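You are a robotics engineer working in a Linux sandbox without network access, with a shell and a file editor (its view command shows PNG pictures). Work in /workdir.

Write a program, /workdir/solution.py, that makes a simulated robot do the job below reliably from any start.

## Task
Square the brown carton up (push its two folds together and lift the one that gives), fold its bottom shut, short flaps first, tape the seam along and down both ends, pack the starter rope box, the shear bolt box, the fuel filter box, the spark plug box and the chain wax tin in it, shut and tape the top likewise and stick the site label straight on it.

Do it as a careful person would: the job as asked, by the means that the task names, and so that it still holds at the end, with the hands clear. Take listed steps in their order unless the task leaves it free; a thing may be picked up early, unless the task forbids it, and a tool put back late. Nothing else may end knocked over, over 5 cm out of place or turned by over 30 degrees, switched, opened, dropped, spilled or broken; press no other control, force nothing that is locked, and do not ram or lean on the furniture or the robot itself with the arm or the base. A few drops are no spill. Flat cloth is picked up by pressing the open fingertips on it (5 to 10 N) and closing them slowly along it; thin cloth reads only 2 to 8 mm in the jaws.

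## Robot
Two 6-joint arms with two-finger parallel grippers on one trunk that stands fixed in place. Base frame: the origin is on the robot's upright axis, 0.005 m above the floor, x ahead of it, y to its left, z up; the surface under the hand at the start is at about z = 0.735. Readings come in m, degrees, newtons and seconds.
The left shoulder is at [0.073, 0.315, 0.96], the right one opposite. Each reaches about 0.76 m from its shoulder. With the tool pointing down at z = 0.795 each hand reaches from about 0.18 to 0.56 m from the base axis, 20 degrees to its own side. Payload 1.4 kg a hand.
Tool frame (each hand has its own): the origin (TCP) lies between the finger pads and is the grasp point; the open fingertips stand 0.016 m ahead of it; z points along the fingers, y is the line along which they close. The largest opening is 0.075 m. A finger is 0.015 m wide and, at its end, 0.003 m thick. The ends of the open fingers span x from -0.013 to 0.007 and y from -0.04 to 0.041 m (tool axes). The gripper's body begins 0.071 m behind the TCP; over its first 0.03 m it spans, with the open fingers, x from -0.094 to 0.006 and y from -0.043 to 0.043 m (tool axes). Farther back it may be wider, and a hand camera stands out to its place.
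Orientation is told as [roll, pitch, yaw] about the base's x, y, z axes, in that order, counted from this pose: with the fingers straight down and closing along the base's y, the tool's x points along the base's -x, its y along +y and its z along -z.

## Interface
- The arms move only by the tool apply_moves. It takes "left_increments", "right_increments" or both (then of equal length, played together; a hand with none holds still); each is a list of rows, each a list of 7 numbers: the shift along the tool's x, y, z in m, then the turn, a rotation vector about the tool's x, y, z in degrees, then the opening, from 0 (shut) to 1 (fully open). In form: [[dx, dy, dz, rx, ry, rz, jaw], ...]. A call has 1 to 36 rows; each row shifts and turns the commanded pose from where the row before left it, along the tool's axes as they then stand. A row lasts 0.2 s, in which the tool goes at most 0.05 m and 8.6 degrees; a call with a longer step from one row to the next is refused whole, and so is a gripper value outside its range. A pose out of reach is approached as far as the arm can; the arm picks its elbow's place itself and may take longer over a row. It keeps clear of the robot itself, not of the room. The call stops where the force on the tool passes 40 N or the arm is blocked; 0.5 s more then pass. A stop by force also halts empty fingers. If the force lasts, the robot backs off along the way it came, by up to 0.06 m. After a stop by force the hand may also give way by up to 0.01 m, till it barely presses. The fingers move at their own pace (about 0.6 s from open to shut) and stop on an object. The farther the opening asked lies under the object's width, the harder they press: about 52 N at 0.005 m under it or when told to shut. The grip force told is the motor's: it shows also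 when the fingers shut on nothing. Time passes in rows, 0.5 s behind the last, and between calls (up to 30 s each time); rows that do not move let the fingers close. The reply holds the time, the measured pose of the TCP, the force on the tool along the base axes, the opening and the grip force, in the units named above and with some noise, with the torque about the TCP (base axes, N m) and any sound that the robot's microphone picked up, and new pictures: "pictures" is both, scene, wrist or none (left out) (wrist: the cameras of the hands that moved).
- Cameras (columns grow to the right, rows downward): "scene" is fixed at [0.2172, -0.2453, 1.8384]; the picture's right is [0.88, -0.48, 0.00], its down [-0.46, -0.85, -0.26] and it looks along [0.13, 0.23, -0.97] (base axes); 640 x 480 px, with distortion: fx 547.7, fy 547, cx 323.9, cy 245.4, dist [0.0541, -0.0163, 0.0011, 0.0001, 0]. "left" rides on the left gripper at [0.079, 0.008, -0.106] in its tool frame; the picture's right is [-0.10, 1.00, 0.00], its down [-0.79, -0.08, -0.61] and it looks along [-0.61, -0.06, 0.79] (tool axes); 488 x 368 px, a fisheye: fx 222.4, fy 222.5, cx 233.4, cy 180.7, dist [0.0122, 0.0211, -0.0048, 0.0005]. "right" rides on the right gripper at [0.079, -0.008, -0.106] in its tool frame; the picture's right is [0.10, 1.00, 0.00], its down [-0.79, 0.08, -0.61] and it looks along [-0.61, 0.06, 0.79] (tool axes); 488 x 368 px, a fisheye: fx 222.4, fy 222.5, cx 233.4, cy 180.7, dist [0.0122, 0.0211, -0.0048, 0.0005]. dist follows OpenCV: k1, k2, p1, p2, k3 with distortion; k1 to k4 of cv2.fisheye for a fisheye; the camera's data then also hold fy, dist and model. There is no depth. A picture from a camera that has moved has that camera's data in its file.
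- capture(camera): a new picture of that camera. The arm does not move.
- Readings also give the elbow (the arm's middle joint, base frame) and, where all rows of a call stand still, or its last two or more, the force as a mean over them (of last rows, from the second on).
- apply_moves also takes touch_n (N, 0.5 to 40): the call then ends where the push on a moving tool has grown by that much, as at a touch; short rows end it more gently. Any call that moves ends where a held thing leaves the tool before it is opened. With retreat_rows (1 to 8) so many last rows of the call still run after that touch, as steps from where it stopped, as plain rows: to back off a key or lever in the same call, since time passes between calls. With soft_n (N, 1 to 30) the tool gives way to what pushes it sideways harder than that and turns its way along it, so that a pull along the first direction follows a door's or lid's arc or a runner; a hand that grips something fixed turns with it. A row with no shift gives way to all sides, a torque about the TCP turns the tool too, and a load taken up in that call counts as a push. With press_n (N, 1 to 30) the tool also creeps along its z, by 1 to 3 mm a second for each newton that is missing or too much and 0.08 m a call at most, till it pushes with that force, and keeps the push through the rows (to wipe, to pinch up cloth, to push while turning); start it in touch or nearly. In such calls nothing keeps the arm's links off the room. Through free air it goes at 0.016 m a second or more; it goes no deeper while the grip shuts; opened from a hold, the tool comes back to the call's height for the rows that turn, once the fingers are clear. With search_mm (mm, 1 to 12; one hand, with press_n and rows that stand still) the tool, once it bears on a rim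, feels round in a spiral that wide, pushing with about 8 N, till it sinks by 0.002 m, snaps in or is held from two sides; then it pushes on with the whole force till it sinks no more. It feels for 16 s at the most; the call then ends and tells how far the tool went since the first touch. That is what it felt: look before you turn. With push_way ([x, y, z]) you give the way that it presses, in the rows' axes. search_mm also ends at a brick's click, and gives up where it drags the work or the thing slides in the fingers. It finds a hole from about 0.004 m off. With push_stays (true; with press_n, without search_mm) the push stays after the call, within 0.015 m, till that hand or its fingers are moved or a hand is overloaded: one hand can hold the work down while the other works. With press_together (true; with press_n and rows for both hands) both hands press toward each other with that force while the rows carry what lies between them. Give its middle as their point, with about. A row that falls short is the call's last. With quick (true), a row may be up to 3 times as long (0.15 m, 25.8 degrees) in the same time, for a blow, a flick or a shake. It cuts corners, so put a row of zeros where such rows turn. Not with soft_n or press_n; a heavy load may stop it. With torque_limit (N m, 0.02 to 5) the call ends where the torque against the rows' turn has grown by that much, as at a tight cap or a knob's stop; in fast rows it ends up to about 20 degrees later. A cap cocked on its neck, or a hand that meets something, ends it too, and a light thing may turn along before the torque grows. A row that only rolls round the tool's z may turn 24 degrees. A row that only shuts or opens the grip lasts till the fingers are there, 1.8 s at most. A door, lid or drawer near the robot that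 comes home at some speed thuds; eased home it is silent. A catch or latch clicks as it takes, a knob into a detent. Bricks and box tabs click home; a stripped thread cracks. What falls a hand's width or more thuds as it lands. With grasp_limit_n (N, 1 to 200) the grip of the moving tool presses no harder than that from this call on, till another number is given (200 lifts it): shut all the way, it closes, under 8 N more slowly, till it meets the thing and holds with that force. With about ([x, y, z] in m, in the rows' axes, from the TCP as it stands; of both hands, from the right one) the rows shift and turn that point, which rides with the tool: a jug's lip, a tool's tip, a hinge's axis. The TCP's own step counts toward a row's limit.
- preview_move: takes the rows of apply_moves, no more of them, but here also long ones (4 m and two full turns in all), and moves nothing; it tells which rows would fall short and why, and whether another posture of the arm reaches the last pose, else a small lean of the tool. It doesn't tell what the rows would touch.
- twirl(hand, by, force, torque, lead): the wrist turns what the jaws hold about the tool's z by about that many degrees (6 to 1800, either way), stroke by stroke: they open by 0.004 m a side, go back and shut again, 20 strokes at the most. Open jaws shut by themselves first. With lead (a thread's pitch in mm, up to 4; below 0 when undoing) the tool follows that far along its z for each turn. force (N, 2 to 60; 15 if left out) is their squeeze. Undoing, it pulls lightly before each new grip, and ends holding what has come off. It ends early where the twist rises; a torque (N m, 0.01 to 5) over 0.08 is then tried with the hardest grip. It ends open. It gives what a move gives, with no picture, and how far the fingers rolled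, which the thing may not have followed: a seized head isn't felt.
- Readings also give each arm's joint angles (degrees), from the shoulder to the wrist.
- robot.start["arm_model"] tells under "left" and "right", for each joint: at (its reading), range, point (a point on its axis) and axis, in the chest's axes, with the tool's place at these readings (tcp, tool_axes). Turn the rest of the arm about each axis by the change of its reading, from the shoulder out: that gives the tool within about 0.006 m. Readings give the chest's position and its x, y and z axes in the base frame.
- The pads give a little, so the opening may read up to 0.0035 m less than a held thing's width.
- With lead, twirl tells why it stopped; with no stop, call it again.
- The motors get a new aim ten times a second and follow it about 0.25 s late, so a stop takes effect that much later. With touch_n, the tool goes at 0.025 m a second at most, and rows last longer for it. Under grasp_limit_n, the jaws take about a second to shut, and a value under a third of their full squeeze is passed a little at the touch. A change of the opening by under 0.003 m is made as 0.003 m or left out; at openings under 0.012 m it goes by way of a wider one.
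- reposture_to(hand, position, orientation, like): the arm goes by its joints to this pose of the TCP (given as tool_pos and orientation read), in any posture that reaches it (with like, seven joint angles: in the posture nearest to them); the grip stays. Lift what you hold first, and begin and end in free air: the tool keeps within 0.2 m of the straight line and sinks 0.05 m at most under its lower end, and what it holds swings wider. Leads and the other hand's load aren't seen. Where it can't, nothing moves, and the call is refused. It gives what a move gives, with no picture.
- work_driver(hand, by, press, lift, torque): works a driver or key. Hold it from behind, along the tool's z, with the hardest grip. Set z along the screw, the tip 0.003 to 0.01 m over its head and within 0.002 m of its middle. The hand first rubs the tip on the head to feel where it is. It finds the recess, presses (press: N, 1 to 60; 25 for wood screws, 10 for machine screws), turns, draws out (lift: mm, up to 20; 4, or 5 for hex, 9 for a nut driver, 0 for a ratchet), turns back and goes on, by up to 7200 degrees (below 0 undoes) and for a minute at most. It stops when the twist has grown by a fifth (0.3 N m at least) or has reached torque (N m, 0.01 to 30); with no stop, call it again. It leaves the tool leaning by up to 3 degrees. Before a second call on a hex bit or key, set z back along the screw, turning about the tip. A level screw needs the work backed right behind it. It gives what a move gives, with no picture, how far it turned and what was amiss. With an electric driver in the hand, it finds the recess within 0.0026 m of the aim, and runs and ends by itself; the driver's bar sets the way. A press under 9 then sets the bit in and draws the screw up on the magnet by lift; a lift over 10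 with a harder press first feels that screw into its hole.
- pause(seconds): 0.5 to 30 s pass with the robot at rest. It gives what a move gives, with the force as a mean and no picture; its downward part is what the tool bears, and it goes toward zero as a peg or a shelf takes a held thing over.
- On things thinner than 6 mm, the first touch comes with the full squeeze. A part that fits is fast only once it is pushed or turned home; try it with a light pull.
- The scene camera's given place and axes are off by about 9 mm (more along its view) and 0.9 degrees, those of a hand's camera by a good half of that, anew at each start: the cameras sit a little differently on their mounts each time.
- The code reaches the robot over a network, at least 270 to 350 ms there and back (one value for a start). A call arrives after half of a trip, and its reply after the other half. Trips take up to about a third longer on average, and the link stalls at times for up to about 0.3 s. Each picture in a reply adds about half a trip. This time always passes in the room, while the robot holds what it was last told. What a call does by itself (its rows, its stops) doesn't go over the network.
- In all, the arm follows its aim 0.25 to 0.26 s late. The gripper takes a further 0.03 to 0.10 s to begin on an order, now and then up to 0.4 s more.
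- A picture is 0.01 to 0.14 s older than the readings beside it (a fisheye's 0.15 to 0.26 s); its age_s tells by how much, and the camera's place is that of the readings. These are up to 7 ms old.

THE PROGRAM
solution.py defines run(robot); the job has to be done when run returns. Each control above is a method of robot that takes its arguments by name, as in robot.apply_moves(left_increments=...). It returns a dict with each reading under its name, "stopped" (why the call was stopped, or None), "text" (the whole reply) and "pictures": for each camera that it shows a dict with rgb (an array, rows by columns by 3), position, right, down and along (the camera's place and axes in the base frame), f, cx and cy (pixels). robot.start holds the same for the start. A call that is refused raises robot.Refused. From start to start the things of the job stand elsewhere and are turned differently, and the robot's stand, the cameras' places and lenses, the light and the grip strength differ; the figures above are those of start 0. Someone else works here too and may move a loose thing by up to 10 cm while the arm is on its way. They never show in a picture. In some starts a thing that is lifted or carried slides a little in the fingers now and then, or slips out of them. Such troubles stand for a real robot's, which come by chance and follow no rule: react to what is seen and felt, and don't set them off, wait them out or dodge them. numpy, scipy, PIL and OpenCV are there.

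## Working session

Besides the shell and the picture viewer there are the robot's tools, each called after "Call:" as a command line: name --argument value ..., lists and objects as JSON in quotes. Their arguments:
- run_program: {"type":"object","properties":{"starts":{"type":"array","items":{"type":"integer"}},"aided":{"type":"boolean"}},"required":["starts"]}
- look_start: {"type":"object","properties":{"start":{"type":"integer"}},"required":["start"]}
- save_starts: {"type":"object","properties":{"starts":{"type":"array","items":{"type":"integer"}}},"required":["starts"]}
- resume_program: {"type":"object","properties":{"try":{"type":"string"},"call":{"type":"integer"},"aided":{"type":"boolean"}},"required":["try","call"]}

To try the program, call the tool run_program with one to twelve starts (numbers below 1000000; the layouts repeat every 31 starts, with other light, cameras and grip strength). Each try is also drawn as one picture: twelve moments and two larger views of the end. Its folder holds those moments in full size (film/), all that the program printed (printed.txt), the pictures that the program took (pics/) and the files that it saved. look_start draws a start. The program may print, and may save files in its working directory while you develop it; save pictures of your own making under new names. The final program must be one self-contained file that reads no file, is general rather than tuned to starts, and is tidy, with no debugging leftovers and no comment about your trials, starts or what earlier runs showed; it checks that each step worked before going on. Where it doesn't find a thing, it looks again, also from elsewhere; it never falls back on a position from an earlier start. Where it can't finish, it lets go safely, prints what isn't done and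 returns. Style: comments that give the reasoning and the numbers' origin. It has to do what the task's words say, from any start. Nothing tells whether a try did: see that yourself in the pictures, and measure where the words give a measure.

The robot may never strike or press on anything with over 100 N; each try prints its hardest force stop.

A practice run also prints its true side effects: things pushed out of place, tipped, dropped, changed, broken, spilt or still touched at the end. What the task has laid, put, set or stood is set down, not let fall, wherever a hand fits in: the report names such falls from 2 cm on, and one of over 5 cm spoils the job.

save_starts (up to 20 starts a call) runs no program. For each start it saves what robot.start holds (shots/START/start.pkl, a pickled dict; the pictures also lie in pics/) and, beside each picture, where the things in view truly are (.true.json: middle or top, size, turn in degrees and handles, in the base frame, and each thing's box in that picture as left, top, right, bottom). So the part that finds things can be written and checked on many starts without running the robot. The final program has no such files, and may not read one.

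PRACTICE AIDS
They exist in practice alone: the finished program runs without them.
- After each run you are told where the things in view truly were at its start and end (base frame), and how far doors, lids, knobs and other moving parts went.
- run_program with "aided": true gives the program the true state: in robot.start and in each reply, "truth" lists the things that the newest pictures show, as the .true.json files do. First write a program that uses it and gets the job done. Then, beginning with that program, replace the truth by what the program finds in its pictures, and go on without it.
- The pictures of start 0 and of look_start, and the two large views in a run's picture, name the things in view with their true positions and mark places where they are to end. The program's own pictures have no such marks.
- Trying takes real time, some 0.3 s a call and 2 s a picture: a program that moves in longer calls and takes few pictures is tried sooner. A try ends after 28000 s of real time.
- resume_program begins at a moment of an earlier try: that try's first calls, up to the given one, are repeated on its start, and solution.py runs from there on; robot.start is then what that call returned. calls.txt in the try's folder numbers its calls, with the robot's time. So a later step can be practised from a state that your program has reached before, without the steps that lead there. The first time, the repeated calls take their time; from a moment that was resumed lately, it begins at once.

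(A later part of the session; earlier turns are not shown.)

```bash
cd /workdir && cat src/m_packing.py src/n_label.py src/h_carrying.py
```

```text
# ---------------------------------------------------------------- packing

# The short flaps sweep both ends of the carton, so everything goes lengthwise into its middle: the
# bolts on the rope at the far wall, the filter at the near wall, the plug between, the tin on top.
# For each: its place across the carton, the height of its foot, and the lean that keeps the wedge of
# the fingers off what is beside them. A leaning box is set on one edge and settles as the jaws open.
SLOTS = {"starter rope box": (0.044, 0, 22), "shear bolt box": (0.049, 0.024, 21),
         "fuel filter box": (-0.051, 0, -16), "spark plug box": (-0.006, 0, 5),
         "chain wax tin": (-0.015, 0.038, -5)}
FLOOR = 1.5 * CARD  # one layer of flaps in the middle, two at the ends


def packing_paths(spot, load):
    """Down through the middle of the carton, and over to the thing's place only near the end.
    High up, the wrist cannot point straight down."""
    good = load.thing
    across, foot, lean = SLOTS[good.name]
    foot += FLOOR + good.width / 2 * abs(sin(lean))
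    for half, along, away in itertools.product((0, 180), (0, -0.003, 0.003, -0.006, 0.006), (0, 0.7)):
        yield abs(along) / 2, [
            Aim(spot @ shift(along, across * share, foot + height) @ turn(X, lean * share + away * pitch)
                @ turn(Z, half) @ inv(load.seat) @ turn(Y, -pitch), good.width + 0.007)
            for height, share, pitch in ((0.21 - foot, 0, 20), (0.11 - foot, 0, 7), (0.045, 1, 0),
                                         (0.008, 1, 0), (0, 1, 0))]


def packing_needs(goods):
    loads = [good.as_load(good.grasp(), np.eye(4)) for good in goods]
    return [Need(load.thing.arm, [option for option in packing_paths(np.eye(4), load) if not option[0]], load)
            for load in loads]


def pack(bench, good):
    arm, carton = good.arm, bench.carton

    def best_for(load, brush=0.012):
        """The upright flaps give way, most of all at their rims, so the hand may brush them."""
        blocks, walls = bench.fixtures(), carton.at(shift(z=-0.014) @ carton.pose).blocks()
        return rate(packing_paths(turned_to(carton.pose, CROSSWISE), load),
                    lambda path: min(room(arm, path, blocks, load), room(arm, path, walls, load) + brush))

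    if good.pose is None or not carton.holds(good.pose):
        if not arm.load.thing:
            bring(bench, CROSSWISE, packing_needs([good]),
                  packing_needs(bench.goods[bench.goods.index(good) + 1:]) + flap_needs(bench, carton.top[2, 3], True))
        # Jaws that lean against a box's sides would tilt it.
        take_for(bench, good, lambda load: best_for(load, 0.005).score if abs(load.seat[1, 1]) > 0.999 else -1)
        bench.reach_for(carton, lambda: {arm: held(needed(best_for(arm.load).option, f"pack the {good.name}"))})
        gauge(bench, arm)
        path, seat = needed(best_for(arm.load).option, f"pack the {good.name}"), arm.load.seat
        set_down(bench, arm, path)
        views = bench.look([arm])
        LOG(INSIDE(bench), coloured(views, good.colour, apply(path[-1].pose @ seat, good.faces)))
        if coloured(views, good.colour, apply(path[-1].pose @ seat, good.faces)) < -0.3:
            search(bench, good, views)
        if not carton.holds(good.pose):
            raise Failed(f"the {good.name} is not in the carton")
    good.pose = None


# ---------------------------------------------------------------- the label

# The label is pinched by its faces, at the end that stands out of the feeder. The fingers dip by a
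# little more than their wedge, so that they can bring that end down on the carton; the rest of the
# label then hangs at HANG degrees. The hand may be turned in the label's plane and lie on either side.
PINCH, DIP, HANG = -0.043, 30, 43
LABEL_GRIPS = [(abs(yaw) / 6000, turn(Y, DIP) @ hand(0 * Z, yaw - roll, 0, roll))
               for yaw in (15, 0, -15, -30, -45, -60) for roll in (90, -90)]
# The leaflet shows it in the middle of a long flap; out of reach, another place on the top will do.
LABEL_PLACES = [(np.hypot(x, y) / 8, shift(x, 0.03 - y, CARD)) for x in (0, 0.04, -0.04, 0.02, -0.02) for y in (0, 0.03)]


def peeling_path(label, grip):
    return [Aim(label.pose @ shift(PINCH + x, 0, z - 0.003) @ grip, gap) for x, z, gap in (
        (-0.04, 0.03, 0.03), (-0.03, 0, 0.03), (0, 0, 0.03), (-0.03, 0, 0), (-0.04, 0.03, 0), (-0.04, 0.11, 0))]


def laying_path(place, grip):
    """The label's far end lands first and the rest is swung down about it; the fingers draw out."""
    def at(angle, gap=0.0, x=0.0, y=0.0, z=0.0):
        return Aim(place @ shift(LABEL_HALF[0] + x, y, z) @ turn(Y, angle) @ shift(PINCH - LABEL_HALF[0])
                   @ turn(Y, -angle) @ grip, gap)
    return [at(HANG, z=0.05), *(at(angle) for angle in (HANG, 30, 17, 5)),
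            *[at(5, 0.012, z=0.004)] * 3, at(5, 0.012, -0.032, 0, 0.006), at(5, 0.012, -0.032, 0.1, 0.03)]


def dabbing_paths(place, spots):
    """Two fingertips press on each of some spots."""
    for yaw, pitch in itertools.product((80, 65, 95, 50), (30, 40, 50)):
        def at(x, y, z, force=0):
            return touching(place, [x, y, z - 0.003], hand(0 * Z, yaw, pitch), [0.006, 0, TIP], -force * Z, 0.019)
        yield abs(yaw - 80) / 5000 + (pitch - 30) / 5000, [
            at(*spots[0], 0.05),
            *(at(*spot, *how) for spot in spots for how in ((0.012, 0), (0, 0), (0, 6), (0, 6), (0, 0), (0.012, 0))),
            at(*spots[-1], 0.05)]


def label_grips(bench, blocks):
    return [(cost + AMPLE - min(spare, AMPLE), grip) for cost, grip in LABEL_GRIPS
            for spare in [room(bench.left, peeling_path(bench.label, grip), blocks, Load())] if spare > 0]


def label_needs(bench, height, places=LABEL_PLACES[:1]):
    grips = label_grips(bench, bench.obstacles(bench.label, bench.carton, *bench.loose))
    return [Need(bench.left, [(cost + extra, laying_path(shift(z=height) @ place, grip))
                              for cost, grip in grips for extra, place in places]),
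            Need(bench.right, list(dabbing_paths(shift(z=height), [(0.08, 0.05)])))]


def stick_label(bench):
    left, right = bench.arms
    carton, label = bench.carton, bench.label

    def best_place(grip):
        return rate(LABEL_PLACES, lambda place: room(left, laying_path(ahead(carton.top) @ place, grip),
                                                     bench.obstacles(carton), Load()))

    if not left.load.blocks:
        bench.loose = []  # the gun is back in its place
        bring(bench, LENGTHWISE, label_needs(bench, carton.top[2, 3], LABEL_PLACES[:6:2]))
        grip = choose(label_grips(bench, bench.obstacles(label)), lambda grip: best_place(grip).room, "take the label")
        path = bench.reach_for(label, lambda: {left: peeling_path(label, grip)})[left]
        bench.move({left: path[:3]}, speed=0.05)
        bench.move({left: [path[2]._replace(gap=0)]}, grasp_limit_n=20)
        bench.move({left: path[3:]}, speed=0.04)
        if coloured(bench.look([left]), "white", apply(label.pose, sheet(0, 0.05, -0.03, 0.03))) > 0.5:
            raise Failed("the label is still on the feeder")
        hanging = [block(0, 0.1, -0.04, 0.04, -0.01, 0.01, inv(grip) @ turn(Y, HANG))]
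        left.load = Load(seat=inv(grip), blocks=hanging, balls=balls_on(hanging))
        DBG('peeled')
    grip = inv(left.load.seat)
    place = needed(best_place(grip).option, "lay the label")
    bench.find(carton, bench.views_of(carton.top[:3, 3], [right], 0.33, 15))
    lay = bench.reach_for(carton, lambda: {left: laying_path(ahead(carton.top) @ place, grip)})[left]
    place = ahead(carton.top) @ place
    bench.move({left: lay[:5]}, speed=0.05)
    left.load = Load()
    # The right hand holds the label's middle down while the left one comes off its glue.
    spots = [(0.038, 0), (0, 0), *itertools.product((-0.038, 0, 0.038), (0, -0.024, 0.024))]
    dabs = choose_path(right, dabbing_paths(place, spots), bench.obstacles(carton), "press the label on")
    bench.travel({right: dabs[0]})
    bench.move({right: dabs[:11]}, speed=0.05)
    bench.move({left: lay[5:]}, speed=0.04)
    bench.move({right: dabs[11:]}, speed=0.05)
    views = bench.views_of(place[:3, 3], bench.arms, 0.33)
    bench.find(carton, views)
    found = fit(views, lambda v: {"white": apply(place @ placed(*v), LABEL_SHEET)}, [0, 0, 0, 0],
                [0.02, 0.02, 0.005, 10], FROM_AFAR)
    askew = wrap(yaw_of(place) + found.values[3] - yaw_of(carton.pose), 90)
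    LOG('  label', found, askew, G.truth.get('site label'))
    if found.match < 0.5 or abs(askew) > 6:
        print("The label is not seen straight on the carton.")


# ---------------------------------------------------------------- taking and putting down

def persist(step, bench, *arguments):
    """Do a step that starts from what it sees; try again if it fails."""
    for tries_left in range(5, -1, -1):
        try:
            return step(bench, *arguments)
        except Failed as trouble:
            recover(bench)
            if not tries_left:
                raise
            print(f"Once more, since {trouble}.")


def recover(bench):
    """Get both hands into free air, and look for what has slipped out of them."""
    lost = [release(arm) for arm in bench.arms if arm.load.thing and has_slipped(arm)]
    bench.withdraw()
    for thing in lost:
        search(bench, thing, bench.look())


def search(bench, thing, views):
    """Find a thing that has fallen. Only in the carton can it be hidden."""
    try:
        bench.find(thing, views)
    except Failed:
        if thing not in bench.goods or not bench.carton.holds(thing.pose):
            raise
        print(f"The {thing.name} was last held over the carton, and is not to be seen outside it.")


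def has_slipped(arm):
    return arm.gap < arm.load.thing.width - 0.012


def release(arm):
    """Note that an arm's load now lies below where it was held."""
    thing, pose = arm.load.thing, arm.pose @ arm.load.seat
    thing.take([*pose[:2, 3], yaw_of(pose)])
    arm.load = Load()
    return thing


def best_grasp(bench, thing, room_after=lambda load: AMPLE):
    """The path to a grasp for which room_after(load) says that the thing can be put down."""
    blocks = bench.obstacles(thing)

    def room_for(path):
        spare = room(thing.arm, path, blocks)
        return min(spare, room_after(thing.as_load(path[-1].pose))) if spare > 0 else spare

    return rate(thing.grasps(), room_for).option


def take(bench, thing, room_after):
    """Grasp and lift a thing, unless it is held already."""
    arm = thing.arm
    if arm.load.thing is thing:
        return
    path = bench.reach_for(thing, lambda: {
        arm: needed(best_grasp(bench, thing, room_after), f"take the {thing.name}")})[arm]
    bench.move({arm: path}, speed=0.06)
    if norm(arm.miss) < 0.012:
        bench.move({arm: [path[-1]._replace(gap=0)]}, grasp_limit_n=thing.grip)
    LOG('  take', thing.name, STATE(bench, [arm]))
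    if abs(arm.gap - thing.width) > 0.007:
        bench.move({arm: [path[-1]] * 2 + path[::-1]}, speed=0.06)
        raise Failed(f"the grasp missed the {thing.name}")
    thing.home = thing.pose if thing.home is None else thing.home
    # As far as the hand has missed its aim along the jaws' line, they have centred the thing.
    missed = nudge(change_of(path[-1].pose, arm.pose) * [1, 0, 1, 0, 1, 0])
    arm.load, thing.pose = thing.as_load(path[-1].pose @ missed), None
    bench.move({arm: [Aim(shift(z=0.05) @ path[-1].pose)]}, speed=0.06)


def check_hold(arm):
    if has_slipped(arm):
        raise Failed(f"the {arm.load.thing.name} has slipped out")


def gauge(bench, arm):
    """See how a load sits in the jaws: it may have slid or swivelled between them."""
    def pose(v):
        return arm.pose @ nudge([v[0], 0, v[1], 0, v[2], 0]) @ arm.load.seat

    thing, (view,) = arm.load.thing, bench.look([arm])
    check_hold(arm)
    del view.loads[arm]
    found = fit([view], lambda v: {thing.colour: apply(pose(v), thing.faces)}, [0, 0, 0],
                [0.006, 0.006, 6], FROM_AFAR)
    LOG('  gauge #%d' % G.n, thing.name, found.values * [1e3, 1e3, 1], found.match, found.shown, found.doubt * [1e3, 1e3, 1])
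    if found.match > 0.5:
        arm.load = thing.as_load(arm.pose, pose(found.values))


def lowering(pose, load):
    """The path that sets a load down at a pose, with the gap to which the jaws will open."""
    return [Aim(shift(z=height) @ pose @ inv(load.seat), min(load.thing.width + 0.02, OPENING))
            for height in (0.06, 0.01, -0.001)]


def held(path):
    """A path with the jaws left as they are."""
    return [aim._replace(gap=None) for aim in path]


def set_down(bench, arm, path):
    """Follow a path with the jaws shut, open them at its end and go back along it."""
    bench.move({arm: held(path)}, speed=0.06)
    LOG('  down', STATE(bench, [arm]))
    check_hold(arm)
    release(arm)
    bench.move({arm: [path[-1]] * 2 + path[::-1]}, speed=0.08)


def parking_places(bench, thing, keep_out=(), grasp=None):
    """Free places for a thing; they cost least where it is easily taken again, far from the carton."""
    arm, blocks = thing.arm, bench.obstacles(thing) + [hull(bench.carton, bench.carton.pose, 0.015)]
    places = np.array([placed(*arm.shoulder[:2, 3], thing.height, way * arm.side) @ placed(far, 0, 0, yaw)
                       for way in range(-45, 91, 3) for far in np.arange(0.2, 0.63, 0.02) for yaw in (0, -35, 35)])
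    around = moved(places, balls_on([block(*box) for box in thing.boxes]))
    places = places[(bench.on_table(around).min(1) > 0.015) & (distance_to(blocks, around) > 0.03)
                    & (distance_to(keep_out, around) > 0.025)]
    q, margin = arm.joints_for(places @ (thing.grasp() if grasp is None else grasp))
    spare = np.minimum(0.001 * margin, distance_to(bench.obstacles(thing), arm_balls(arm.links(q), OPENING)))
    costs = (0.006 * (spare < 0.005) + np.clip(AMPLE - spare, 0, AMPLE) / 4
             + np.maximum(0.36 - norm((places - bench.carton.pose)[:, :3, 3]), 0) / 50)
    return list(zip(costs, places))


def put(bench, thing, places, regrasp=True):
    """Put a thing at the best of some (cost, pose) places."""
    arm, blocks = thing.arm, bench.obstacles(thing)

    def best_place(load):
        return rate(places, lambda pose: room(arm, lowering(pose, load), blocks, load))

    (take_for if regrasp else take)(bench, thing, lambda load: best_place(load).room)
    path = lowering(needed(best_place(arm.load).option, f"put the {thing.name} down"), arm.load)
    bench.approach({arm: held(path)})
    set_down(bench, arm, path)
    bench.find(thing, bench.look([arm]))


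def drawing_paths(good):
    """Two slanting fingers reach 12 mm down behind a box's far edge and draw it along."""
    for yaw, pitch, far, aside in itertools.product(range(0, 360, 30 if good.round else 90), (30, 40, 46, 51, 56),
                                                    (0.08, 0.05), (0, 0.25, -0.25)):
        deep, wide = np.roll(good.size[:2], yaw // 90)
        yield pitch / 1e4 + (0.08 - far) / 10 + abs(aside) / 100, [
            touching(good.pose @ turn(Z, yaw), [deep / 2 + out - way, aside * way, good.size[2] + up],
                     hand(0 * Z, 0, pitch), [0.006, 0, TIP - 0.012 / cos(pitch)], gap=wide / 2)
            for out, up, way in ((0.008, 0.05, 0), (0.008, 0, 0), (0, 0, far / 2), (0, 0, far), (0.008, 0.05, far))]


def draw_nearer(bench, good):
    """For a box that lies across, too far out for the fingers to point down."""
    arm, blocks = good.arm, bench.obstacles(good)
    paths = bench.reach_for(good, lambda: {arm: choose(
        drawing_paths(good), lambda path: room(arm, path, blocks, good.as_load(path[1].pose, good.pose)),
        f"reach the {good.name}")})
    LOG('  draw', good.name)
    bench.move(paths, speed=0.05)
    good.pose = paths[arm][-1].pose @ inv(paths[arm][0].pose) @ good.pose
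    bench.find(good, bench.look([arm]))


def take_for(bench, thing, room_after):
    """Take a thing by a grasp that suits some work. If it lies or is held such that there is none,
    it is first put where it can be taken better."""
    arm = thing.arm
    if arm.load.thing not in (None, thing):
        put(bench, arm.load.thing, parking_places(bench, arm.load.thing))
    for _ in range(3):
        if thing in bench.goods and not arm.load.thing and not best_grasp(bench, thing):
            draw_nearer(bench, thing)
    if room_after(arm.load) <= 0 if arm.load.thing else not best_grasp(bench, thing, room_after):
        LOG('  regrasp', thing.name)
        grasp = choose([(k / 1000, thing.grasp(pitch)) for k, pitch in enumerate(thing.pitches)],
                       lambda grasp: room_after(thing.as_load(grasp, np.eye(4))), f"handle the {thing.name}")
        put(bench, thing, parking_places(bench, thing, grasp=grasp), regrasp=False)
    take(bench, thing, room_after)
```

```bash
cd /workdir && cat src/a_geometry.py src/b_motion.py src/g_bench.py
```

```text
"""Square up a carton, fold and tape its bottom, pack it, fold and tape its top, label it.

Lengths are in metres, angles in degrees, forces in newtons; a pose is a 4 x 4 matrix. Places are
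told in the table frame: the base frame, raised so that the table's top is at z = 0.
"""
import contextlib
import copy
import itertools
from collections import namedtuple

import cv2
import numpy as np
from scipy.linalg import block_diag
from scipy.sparse import coo_matrix
from scipy.sparse.csgraph import connected_components, dijkstra
from scipy.spatial.transform import Rotation


class Failed(Exception):
    """A step did not do what it should."""


# ---------------------------------------------------------------- geometry

X, Y, Z = np.eye(3)
inv = np.linalg.inv


def cos(degrees):
    return np.cos(np.radians(degrees))


def sin(degrees):
    return np.sin(np.radians(degrees))


def norm(v):
    return np.linalg.norm(v, axis=-1)


def unit(v):
    return v / np.maximum(norm(v), 1e-12)[..., None]


def wrap(degrees, period=360):
    return (degrees + period / 2) % period - period / 2


def shift(x=0.0, y=0.0, z=0.0):
    pose = np.eye(4)
    pose[:3, 3] = x, y, z
    return pose


def turn(axis, degrees):
    """A turn about X, Y or Z; an array of angles gives an array of poses."""
    i, j = (np.argmax(axis) + [1, 2]) % 3
    pose = np.zeros(np.shape(degrees) + (4, 4)) + np.eye(4)
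    pose[..., i, i] = pose[..., j, j] = cos(degrees)
    pose[..., j, i] = sin(degrees)
    pose[..., i, j] = -pose[..., j, i]
    return pose


def nudge(change):
    """The pose for a shift and a rotation vector, six numbers in all."""
    pose = shift(*change[:3])
    pose[:3, :3] = Rotation.from_rotvec(change[3:6], degrees=True).as_matrix()
    return pose


def change_of(a, b):
    """The six numbers for which a @ nudge(...) is b."""
    step = inv(a) @ b
    return np.r_[step[:3, 3], Rotation.from_matrix(step[:3, :3]).as_rotvec(degrees=True)]


def between(a, b, share):
    return a @ nudge(change_of(a, b) * share)


def placed(x, y, z, yaw):
    return shift(x, y, z) @ turn(Z, yaw)


def yaw_of(pose):
    return np.degrees(np.arctan2(pose[..., 1, 0], pose[..., 0, 0]))


def upright(pose):
    """The pose on the table under one that is nearly level."""
    return placed(*pose[:2, 3], 0, yaw_of(pose))


def apply(pose, points):
    return np.asarray(points, float) @ pose[:3, :3].T + pose[:3, 3]


# ---------------------------------------------------------------- the arms' kinematics

# Sizes and ranges are those of robot.start["arm_model"]. Its third joint never moves and is left
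# out; the forearm is cranked against the elbow's reading.
SIDES = {"left": 1, "right": -1}
UPPER_ARM, FOREARM, WRIST_LINK, CRANK = 0.264, 0.2522, 0.0738, 13.76
WRIST_TO_TCP = np.array([0.044, 0.0, 0.1664])
JOINT_LOW = np.array([-148, -88, 2, -88, 2, -118])
JOINT_HIGH = np.array([173, 118, 175, 88, 178, 118])
TIP = 0.016  # the fingertips stand this far ahead of the TCP
OPENING = 0.075


class Chain:
    """The six moving joints of the arm on one side."""

    def __init__(self, side, table_height=0.0):
        self.side = side
        self.axes = np.array([-side * Z, Y, Y, Y, -side * X, -side * Z])
        self.shoulder = shift(0.06, 0.3 * side, 0.96 - table_height)

    def links(self, q):
        """The frames of the joints and of the tool, for joint angles of shape (..., 6)."""
        q = np.moveaxis(np.asarray(q, float), -1, 0)
        steps = [self.shoulder @ turn(Z, -self.side * q[0]),
                 shift(0.02) @ turn(Y, q[1]),
                 shift(z=UPPER_ARM) @ turn(Y, q[2] - CRANK),
                 shift(z=FOREARM) @ turn(Y, q[3] + CRANK),
                 shift(z=WRIST_LINK) @ turn(X, -self.side * (q[4] - 90)),
                 turn(Z, -self.side * q[5]),
                 shift(*WRIST_TO_TCP)]
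        return np.stack(list(itertools.accumulate(steps, np.matmul)), -3)

    def joints_for(self, tool):
        """Joint angles for tool poses, and their margin in degrees to a stop. Near full stretch
        the readings are poor; there 2.5 mm count as a degree."""
        tool = inv(self.shoulder) @ tool
        wrist = tool[..., :3, 3] - tool[..., :3, :3] @ WRIST_TO_TCP
        swing = np.degrees(np.arctan2(wrist[..., 1], wrist[..., 0]))
        local = turn(Z, -swing) @ tool
        slope = np.degrees(np.arctan2(local[..., 0, 2], local[..., 2, 2])) % 360
        bend = np.degrees(np.arcsin(np.clip(-local[..., 1, 2], -1, 1)))
        roll = np.degrees(np.arctan2(local[..., 1, 0], local[..., 1, 1]))
        out = norm(wrist[..., :2]) - 0.02 - WRIST_LINK * sin(slope)
        up = wrist[..., 2] - WRIST_LINK * cos(slope)
        span = np.hypot(out, up)
        elbow = (span ** 2 - UPPER_ARM ** 2 - FOREARM ** 2) / (2 * UPPER_ARM * FOREARM)
        elbow = np.degrees(np.arccos(np.clip(elbow, -1, 1)))
        lift = np.degrees(np.arctan2(out, up)
                          - np.arctan2(FOREARM * sin(elbow), UPPER_ARM + FOREARM * cos(elbow)))
        q = np.stack([-self.side * swing, lift, elbow + CRANK, slope - lift - elbow - CRANK,
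                      90 - self.side * bend, -self.side * roll], -1)
        margin = np.minimum(q - JOINT_LOW, JOINT_HIGH - q).min(-1)
        return q, np.minimum(margin, (UPPER_ARM + FOREARM - span) * 400)

    def torques(self, frames, point, force):
        """The joint torques that a force at a point gives."""
        axes = (frames[..., :6, :3, :3] @ self.axes[..., None])[..., 0]
        return (axes * np.cross(point - frames[..., :6, :3, 3], force)).sum(-1)

    def own_weight(self, frames):
        """Joint torques from the links' weights (estimated from their sizes), at their middles."""
        ends = frames[:, :3, 3]
        middles = np.vstack([(ends[1:5] + ends[2:6]) / 2, apply(frames[5], [0.015, 0, 0.075])])
        weights = np.array([12.7, 9.8, 4.4, 3.9, 6.9])
        return np.tril(self.torques(frames, middles[:, None], -weights[:, None, None] * Z), 1).sum(0)


def hand(point, yaw=0.0, pitch=0.0, lean=0.0):
    """The tool pose with the fingertips at a point. From straight down, the fingers are swung to
    the left by lean, forward by pitch, and the whole is turned about the upright by yaw."""
    return placed(*point, yaw) @ turn(Y, -pitch) @ turn(X, lean) @ turn(Y, 180) @ shift(z=-TIP)


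# ---------------------------------------------------------------- moving the arms

# The joints give like springs (degrees per N m, from 80 and 10 N m per radian), and friction makes
# them trail their command by TRAIL. Unseen by the motors, the links bend by a further 7 % of that
# give and the gears have a little play. All this is fed forward, so that a hand gets to where it
# is sent and pushes there with the force that is asked.
GIVE = np.degrees(1 / np.array([80, 80, 80, 10, 10, 10]))
TRAIL = np.array([0.2, 0.68, 0.6, 0.46, 0.41, 0.37])
BEND, PLAY = 0.07 * GIVE, 0.12
SWEEP = np.array([1.7, 1.7, 1.4, 1, 1, 1])  # how far a degree of each joint moves the hand
NO_FORCE = np.zeros(3)
FINGERTIP = TIP * Z

# Where a hand is to go: the tool's pose, the jaws' gap (None keeps it), the force that it is to
# exert there and the point of the tool frame that exerts it.
Aim = namedtuple("Aim", "pose gap force at", defaults=(None, NO_FORCE, FINGERTIP))
# What a hand carries: its weight, and its centre of mass, pose and shape in the tool frame.
Load = namedtuple("Load", "thing weight centre seat blocks balls",
                  defaults=(None, 0.0, FINGERTIP, None, (), np.zeros((0, 4))))


class Arm(Chain):
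    """One arm: what it was last told, what it reads, and how its readings are off."""

    def __init__(self, name, reply):
        super().__init__(SIDES[name], 0.74)  # good to a centimetre; the survey measures it
        self.name = name
        self.zero_error = np.zeros(6)
        self.heading = np.zeros(6)  # the way each joint last went, from -1 to 1
        self.load = Load()
        self.read(reply)
        self.command = self.read_pose
        self.mount = inv(self.read_pose) @ camera_pose(reply["pictures"][name])
        self.aim = Aim(self.links(self.read_joints)[-1], OPENING)
        self.grey = None  # the table's colour in this hand's camera
        self.motor_aim = self.read_joints

    def read(self, reply):
        self.read_pose = shift(*reply[self.name + "_tool_pos"])
        turned = Rotation.from_euler("xyz", reply[self.name + "_orientation"], degrees=True)
        self.read_pose[:3, :3] = turned.as_matrix() * [-1, 1, -1]
        self.read_joints = np.delete(reply[self.name + "_joint angles"], 2)
        self.gap = reply[self.name + "_finger_gap"]
        self.felt = np.array(reply[self.name + "_force"])

    def strain(self, q, aim):
        """The joint torques from load and push, and the joints' unread bending with them."""
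        frames = self.links(q)
        outer = (self.torques(frames, apply(frames[-1], aim.at), -aim.force)
                 + self.torques(frames, apply(frames[-1], self.load.centre),
                           -self.load.weight * Z))
        total = outer + self.own_weight(frames)
        # The play is taken up the way the torque goes; an unloaded link lags behind its motor.
        return outer, BEND * total + PLAY * np.tanh(total * GIVE * 9 - self.heading * 2)

    @property
    def joints(self):
        q = self.read_joints + self.zero_error
        return q + self.strain(q, self.aim)[1]

    @property
    def pose(self):
        return self.links(self.joints)[-1]

    @property
    def tip(self):
        return apply(self.pose, FINGERTIP)

    @property
    def miss(self):
        """How far the point that it works with is from its aim."""
        return apply(self.pose, self.aim.at) - apply(self.aim.pose, self.aim.at)

    def command_for(self, aim):
        q, margin = self.joints_for(aim.pose)
        if margin < -4:  # more than any zero error could make up for
            raise Failed(f"the {self.name} hand cannot reach that far")
        outer, bent = self.strain(q, aim)
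        q = q - self.zero_error - GIVE * outer
        self.heading = np.clip(self.heading + (q - self.motor_aim) / 0.12, -1, 1)
        self.motor_aim = q
        # The elbow is kept a little bent: stretched, it could go over to the other side.
        q = np.clip(q - bent + TRAIL * self.heading, JOINT_LOW + [1, 1, 18, 1, 1, 1], JOINT_HIGH - 1)
        return Chain(self.side).links(q)[-1]

    def increment(self, command, gap):
        row = [*change_of(self.command, command).tolist(), float(gap / OPENING)]
        self.command, self.aim = command, self.aim._replace(gap=gap)
        return row


def blend(a, b, share):
    """An aim part of the way from a to b; b's point of action goes along a straight line."""
    at = shift(*b.at)
    return Aim(between(a.pose @ at, b.pose @ at, share) @ inv(at), a.gap if b.gap is None else b.gap,
               a.force + (b.force - a.force) * share, b.at)


def rows_needed(a, b, step, swing):
    change = change_of(a, b)
    return int(max(norm(change[:3]) / step, norm(change[3:]) / swing) + 0.999)


def in_step(paths, speed, rest):
    """Each arm's aims along its path, in rows of 0.2 s; a turn counts as a shift 0.2 m from its
    axis, and a force builds up by 2 N a row at most."""
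    ways = {arm: [arm.aim] for arm in paths}
    for k in range(max(map(len, paths.values())) + rest):
        legs = [(ways[arm][-1], path[min(k, len(path) - 1)]) for arm, path in paths.items()]
        count = max(max(rows_needed(a.pose, b.pose, 0.2 * speed, np.degrees(speed)),
                        int(norm(b.force - a.force) / 2), 1) for a, b in legs)
        for way, (a, b) in zip(ways.values(), legs):
            way += [blend(a, b, (n + 1) / count) for n in range(count)]
    return {arm: way[1:] for arm, way in ways.items()}


def within_limits(rows):
    """Rows of (command, gap) for each arm, with those cut up that are longer than the robot takes."""
    short, last = [], {arm: (arm.command, None) for arm in rows[0]}
    for row in rows:
        parts = max(1, *(rows_needed(last[arm][0], row[arm][0], 0.049, 8.5) for arm in row))
        short += [{arm: (between(last[arm][0], command, (n + 1) / parts), gap)
                   for arm, (command, gap) in row.items()} for n in range(parts)]
        last = row
    return short


def eased(routes):
    """Joint angles, row by row, along lines from each arm's aim through its route."""
    routes = {arm: np.array([arm.joints_for(arm.aim.pose)[0], *route]) for arm, route in routes.items()}
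    along = {arm: np.r_[0, np.cumsum(norm(np.diff(route, axis=0) * SWEEP))]
             for arm, route in routes.items()}
    count = int(max(way[-1] for way in along.values()) / 9) + 4
    shares = np.cumsum(np.minimum(np.minimum(np.arange(count) + 1, count - np.arange(count)), 4))
    return {arm: np.transpose([np.interp(shares / shares[-1] * along[arm][-1], along[arm], column)
                               for column in route.T]) for arm, route in routes.items()}


class Rig:
    """The robot with both its arms."""

    def __init__(self, robot):
        self.robot = robot
        self.left, self.right = self.arms = [Arm(name, robot.start) for name in SIDES]

    def call(self, control, **arguments):
        try:
            reply = getattr(self.robot, control)(**arguments)
        except self.robot.Refused as refusal:
            raise Failed(f"{control} was refused: {refusal}") from refusal
        for arm in self.arms:
            arm.read(reply)
        return reply

    def move(self, paths, speed=0.12, rest=0, **options):
        """Take arms through their lists of aims, in step with each other, and then stand still
        for some rows. Returns the last reply, with all that was heard on the way."""
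        ways, heard = in_step(paths, speed, rest), ""
        rows = within_limits([{arm: (arm.command_for(aim), aim.gap) for arm, aim in zip(ways, aims)}
                              for aims in zip(*ways.values())])
        for first in range(0, len(rows), 36):
            part = {arm.name + "_increments": [arm.increment(*row[arm]) for row in rows[first:first + 36]]
                    for arm in paths}
            reply = self.call("apply_moves", **part, **options)
            heard += str(reply.get("heard") or "")
            if reply["stopped"] or any("out of reach" in key for key in reply):
                self.lose_track(paths)
                raise Failed(f"a move ended early ({reply['stopped'] or 'out of reach'})")
        for arm, way in ways.items():
            arm.aim = way[-1]
        return dict(reply, heard=heard)

    def lose_track(self, arms):
        """After a broken-off call the command is unknown; going to the pose as read sets it."""
        for arm in arms:
            pose = arm.command = arm.read_pose
            angles = Rotation.from_matrix(pose[:3, :3] * [-1, 1, -1]).as_euler("xyz", degrees=True)
            try:
                self.call("reposture_to", hand=arm.name, position=pose[:3, 3].tolist(),
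                          orientation=angles.tolist())
< truncated lines 353-390 >
..., arm_balls(frames, gap, load or arm.load)).min())
    # For a push the hand is sent farther than it gets, and the robot refuses that near its chest.
    sent = [at + GIVE * arm.torques(links, apply(aim.pose, aim.at), aim.force)
            for at, links, aim in zip(q, frames, path) if spare > 0 and norm(aim.force) > 6]
    return min(spare, distance_to(CHEST, body_balls(arm.links(sent))).min()) if sent else spare


def rate(options, room_for):
    """Of (cost, option) pairs, the one with the most room beyond its cost."""
    chosen = Choice(-1.0, -1.0, None)
    for cost, option in sorted(options, key=lambda pair: pair[0]):
        if AMPLE - cost <= chosen.score:
            break
        spare = min(room_for(option), AMPLE)
        if spare > 0 and spare - cost > chosen.score:
            chosen = Choice(spare - cost, spare, option)
    return chosen


def needed(option, what):
    if option is None:
        raise Failed(f"there is no room to {what}")
    return option


def choose(options, room_for, what):
    return needed(rate(options, room_for).option, what)


def best_path(arm, options, blocks, load=None):
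    return rate(options, lambda path: room(arm, path, blocks, load)).option


def best_room(arm, options, blocks, load=None):
    return rate(options, lambda path: room(arm, path, blocks, load)).room


def choose_path(arm, options, blocks, what):
    return needed(best_path(arm, options, blocks), what)


def swept_by(arm, path, load=None):
    return [each for aim in path for each in
            arm_blocks(arm.links(arm.joints_for(aim.pose)[0]), aim.gap or 0, load or arm.load)]


def carried(change, path):
    """A path that has gone along with a thing's change of pose."""
    return [aim._replace(pose=change @ aim.pose, force=change[:3, :3] @ aim.force) for aim in path]


class Bench(Rig):
    """The robot at its table, with all that lies on it."""

    def __init__(self, robot):
        super().__init__(robot)
        self.table = None
        self.leaflet = Thing("leaflet", "white", LEAFLET_SHEET, LEAFLET_BOXES, range(-30, 31, 10))
        self.carton = Carton()
        self.gun = Gun()
        self.label = Thing("label", "white", LABEL_SHEET, FEEDER_BOXES, range(-60, 61, 10),
                           FEEDER_HEIGHT)
        self.goods = [Good(name, *looks) for name, looks in GOODS.items()]
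        self.things = [self.leaflet, self.carton, self.gun, self.label, *self.goods]
        self.loose = [*self.goods, self.gun]
        for thing in self.things:  # the leaflet stands behind them all
            thing.neighbours = [other for other in self.things[1:] if other is not thing]
        self.dice = np.random.default_rng(0)

    def obstacles(self, *but):
        return CHEST + [each for thing in self.things if thing not in but for each in thing.blocks()]

    def fixtures(self):
        """What has to stay where it is."""
        return self.obstacles(self.carton, *self.loose)

    def other(self, arm):
        return self.arms[arm is self.left]

    def other_arm(self, arm, aim=None):
        """The other arm as obstacles: where it is, or at an aim."""
        return swept_by(self.other(arm), [aim or self.other(arm).aim])

    def on_table(self, points):
        """How far points are inside the table's rim."""
        inside = np.asarray(points)[..., :2] - self.table[:2, 3]
        return (TABLE_HALF - np.abs(inside @ self.table[:2, :2])).min(-1)

    def route(self, arm, goal, blocks, berth=0.03):
        """Joint angles that lead to an aim round the blocks: the shortest way through poses
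        scattered above the straight one, of which only as many legs are checked as need be."""
        gap = max(arm.gap, goal.gap or 0)
        ends = np.array([arm.aim.pose, goal.pose])
        q = arm.joints_for(ends)[0]
        near = q[0] + (q[1] - q[0]) * self.dice.uniform(-0.1, 1.1, (300, 1)) + self.dice.normal(0, 12, (300, 6))
        near[:, 1:3] -= self.dice.uniform(0, 30, (300, 2))  # shoulder and elbow raise the hand
        nodes, margin = arm.joints_for(np.vstack([*(shift(z=z) @ ends for z in (0.04, 0.08, 0.14, 0.2)),
                                                  arm.links(near)[:, -1]]))
        nodes = np.vstack([q, nodes[margin > 6]])

        def clearance(joints):
            return distance_to([*blocks, block(-2, 2, -2, 2, -1, 0)], arm_balls(arm.links(joints), gap, arm.load))

        # A swing gives things a wide berth, except near its ends where they are closer.
        spare = clearance(q)

        def clear(joints):
            least = np.minimum(spare - 0.003 + berth / 60 * norm(joints[:, None] - q), berth).min(1)
            return clearance(joints) >= least

        nodes = nodes[clear(nodes)]
        cost, checked = norm((nodes[:, None] - nodes) * SWEEP) + 10, set()
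        while len(checked) < 300:
            before, chain = dijkstra(cost, indices=0, return_predecessors=True)[1], [1]
            while chain[0] > 0:
                chain.insert(0, before[chain[0]])
            if chain[0] < 0:
                break
            legs = [leg for leg in zip(chain, chain[1:]) if leg not in checked]
            if not legs:
                return nodes[chain[1:]]
            a, b = legs[0]
            checked.add((a, b))
            if not clear(np.linspace(nodes[a], nodes[b], int(cost[a, b] / 4))).all():
                cost[a, b] = cost[b, a] = np.inf
        if berth > 0.01:
            return self.route(arm, goal, blocks, berth / 2)
        raise Failed(f"the {arm.name} arm finds no free way")

    def travel(self, goals):
        """Take arms through free air to their aims: together if they stay apart, else in turn."""
        for arm, goal in goals.items():
            if goal.gap is not None:
                if arm.load.thing:
                    raise Failed(f"the {arm.name} hand is not free")
                arm.aim = arm.aim._replace(gap=goal.gap)
        if len(goals) == 2:
            ways = eased({arm: self.route(arm, goals[arm], self.obstacles()) for arm in goals})
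            left, right = (arm.links(ways[arm]) for arm in self.arms)
            if all(distance_to(arm_blocks(a, OPENING, self.left.load),
                               arm_balls(b, OPENING, self.right.load)) > 0.03
                   for a, b in zip(left, right)):
                self.swing(ways)
                return
        for arm in sorted(goals, key=lambda arm: -room(arm, [goals[arm]], self.other_arm(arm))):
            self.swing(eased({arm: self.route(arm, goals[arm], self.obstacles() + self.other_arm(arm))}))

    def withdraw(self):
        """Take hands that touch something back into free air."""
        for arm in self.arms:
            if not arm.load.blocks and arm.gap > arm.aim.gap + 0.0015:  # they are shut on a flap
                self.move({arm: [Aim(arm.pose, 0.03)]}, rest=2)
            ways = [((back + up) / 100, [Aim(shift(z=up) @ arm.pose @ shift(z=-back) @ turn(Y, -pitch))])
                    for back, up, pitch in ((0, 0, 0), (0, 0.06, 0), (0.06, 0, 0), (0.05, 0.04, 0),
                                            (0.05, 0.1, 10), (0.05, 0.15, 20))]
            path = (best_path(arm, ways, self.obstacles() + self.other_arm(arm))
                    or best_path(arm, ways[1:], CHEST) or ways[0][1])
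            with contextlib.suppress(Failed):  # then it stays as far as it has got
                self.move({arm: path}, speed=0.06)

    def free_arms(self):
        return [arm for arm in self.arms if not arm.load.blocks]

    def viewpoint(self, arm, point, distance, blocks, aside=0.0):
        """A pose from which a hand's camera, on its own side of a point, looks down at it."""
        way = np.degrees(np.arctan2(*(point - arm.shoulder[:3, 3])[1::-1])) - arm.side * (15 + aside)
        options = []
        for yaw, pitch, further in itertools.product(range(-40, 41, 20), (-10, 5, 20, 35, 50),
                                                     (1, 0.8, 1.2, 1.5)):
            # The middle of what the fingers leave of the picture is 20 degrees off their line.
            pose = (hand(point, way + yaw, pitch) @ turn(Y, -20) @ shift(z=-distance * further)
                    @ turn(Y, 20) @ shift(*FINGERTIP - arm.mount[:3, 3]))
            options.append(((abs(yaw) + abs(pitch - 25)) / 4000 + abs(further - 1) / 50, Aim(pose)))
        return rate(options, lambda aim: room(arm, [aim], blocks) - 0.015).option

    def views_of(self, point, arms, distance=0.36, aside=0.0):
        goals = {}
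        for arm in arms:
            # An arm that stays, or whose pose is chosen already, is in the way of this one.
            beside = self.other_arm(arm, *goals.values()) if goals or len(arms) == 1 else []
            goals[arm] = self.viewpoint(arm, point, distance, self.obstacles() + beside, aside) or arm.aim
        self.travel(goals)
        return self.look(arms)

    def approach(self, paths, watched=False):
        """Bring hands to the start of their paths. An idle arm that is in the way or is to watch
        goes first, if it can to where it sees the carton."""
        for arm, path in paths.items():
            idle, swept = self.other(arm), swept_by(arm, path)
            if idle not in paths and (watched or clearance(idle, [idle.aim], swept) < 0.05):
                blocks = self.obstacles() + self.other_arm(idle) + [(at, half + 0.05) for at, half in swept]
                aims = (self.viewpoint(idle, point, 0.36, blocks, 15)
                        for point in np.linspace(self.carton.body[:3, 3], [0.5, 0.45 * idle.side, 0], 4))
                self.travel({idle: next(filter(None, aims), idle.aim)})
        self.travel({arm: path[0] for arm, path in paths.items()})

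    def free_for(self, thing):
        """The cells of the ground plan on which to look for a thing: the gun and the leaflet have
        the colours of several others."""
        cells = np.dstack([GROUND, np.zeros(GROUND.shape) + 0.01])[:, :, None]
        alike = [each for other in (self.gun, self.leaflet) if other is not thing
                 for each in other.blocks()]
        return (self.on_table(GROUND) > -0.03) & (distance_to(alike, cells) > 0)

    def seen_in(self, thing, views):
        """Whether the views show a thing, where it was or elsewhere; its pose is then set."""
        return (thing.pose is not None and thing.refit(views)
                or thing.accept(thing.best_fit(views, self.free_for(thing))))

    def find(self, thing, views=()):
        """Locate a thing in the views at hand; failing that, look at it, and then all round."""
        if views and self.seen_in(thing, views):
            return
        self.withdraw()
        arms = self.free_arms()
        if thing.pose is not None:
            middle = apply(thing.pose, thing.faces.mean((0, 1)))
            nearest = min(arms, key=lambda arm: norm(arm.shoulder[:3, 3] - middle))
            for distance, aside in ((0.38, 0), (0.45, -25)):
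                views = self.views_of(middle, arms if thing is self.carton else [nearest], distance, aside)
                if self.seen_in(thing, views):
                    return
        views = []
        for arm in arms:
            for x, y in ((0.45, 0.05), (0.6, 0.3), (0.55, 0.55), (0.35, 0.45)):
                views += self.views_of(np.array([x, y * arm.side, 0]), [arm], 0.4, -15)
        if not self.seen_in(thing, views):
            raise Failed(f"the {thing.name} is nowhere to be seen")

    def reach_for(self, thing, plan):
        """Bring hands to the start of the paths that plan() gives, and return these paths as they
        have to run for where the thing is seen from there: it may have been moved meanwhile."""
        for _ in range(4):
            paths, before = plan(), thing.pose
            self.approach(paths, thing is self.carton)
            views = self.look(self.arms if thing is self.carton else list(paths))
            if not thing.refit(views):
                self.find(thing, views)
            elif (np.abs(change_of(before, thing.pose)) < [0.012] * 3 + [6] * 3).all():
                return {arm: carried(thing.pose @ inv(before), path) for arm, path in paths.items()}
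            if norm(change_of(before, thing.pose)[:3]) > 0.03:
                break
        raise Failed(f"the {thing.name} is not where the hands expect it")

    def reach_for_carton(self, options, what, arms=None):
        """The same at the carton, for each hand by the best of its options(arm)."""
        return self.reach_for(self.carton, lambda: {
            arm: choose_path(arm, options(arm), self.obstacles(self.carton), what) for arm in arms or self.arms})

    def carton_became(self, after):
        """Find the carton, and tell whether it looks more as it should after some work than before."""
        carton, before = self.carton, self.carton.at(self.carton.pose)
        carton.become(after)
        views = self.views_of(carton.body[:3, 3], self.free_arms())
        new, old = (state.best_fit(views, self.free_for(carton)).match for state in (after, before))
        LOG('  became', new, old)
        if new < old - 0.02:
            carton.become(before)
        self.find(carton, views)
        return new >= old - 0.02

    def survey(self):
        """Look all round, calibrate arms and cameras, and find the table and all that is on it."""
        views = []
        for q in SURVEY:
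            self.swing(eased({arm: [q] for arm in self.arms}), gap=0)
            views += self.look()
        points = calibrate(views, self.arms)
        for arm in self.arms:
            arm.grey = balance([view for view in views if view.arm is arm])
        _, x, y, yaw = likely_places(from_above(views, "table", 0), TABLE_TOP, range(-24, 25, 3))[0]
        top = fit(views, lambda v: {"table": apply(nudge(v), TABLE_TOP)}, [x, y, 0, 0, 0, yaw],
                  [0.05, 0.05, 0.01, 1, 1, 3], FROM_AFAR)
        if top.match < 0.4:
            raise Failed("the table's rim is not to be seen")
        self.table = placed(*top.values[:2], 0, top.values[5])
        for arm in self.arms:
            arm.shoulder = self.table @ inv(nudge(top.values)) @ arm.shoulder
            arm.aim = arm.aim._replace(pose=arm.pose)
        for view in views:
            view.place()
        # Nothing on the table but the leaflet is higher than the feeder.
        high = points[(self.on_table(points) > 0) & (np.abs(points[:, 2] - 0.18) < 0.09)]
        self.leaflet.pose = placed(*np.median(high, axis=0)[:2], 0, yaw) @ shift(-0.09, -0.02)
        for _ in range(3):
            self.leaflet.take(self.leaflet.fit_at(views, *self.leaflet.pose[:2, 3],
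                                                  yaw_of(self.leaflet.pose)).values)
        for thing in [thing for thing in self.things[1:] if not self.seen_in(thing, views)]:
            self.find(thing)
        for thing in self.loose:
            thing.arm = self.left if (inv(self.table) @ thing.pose)[1, 3] > 0 else self.right
        self.gun.arm = self.right
```

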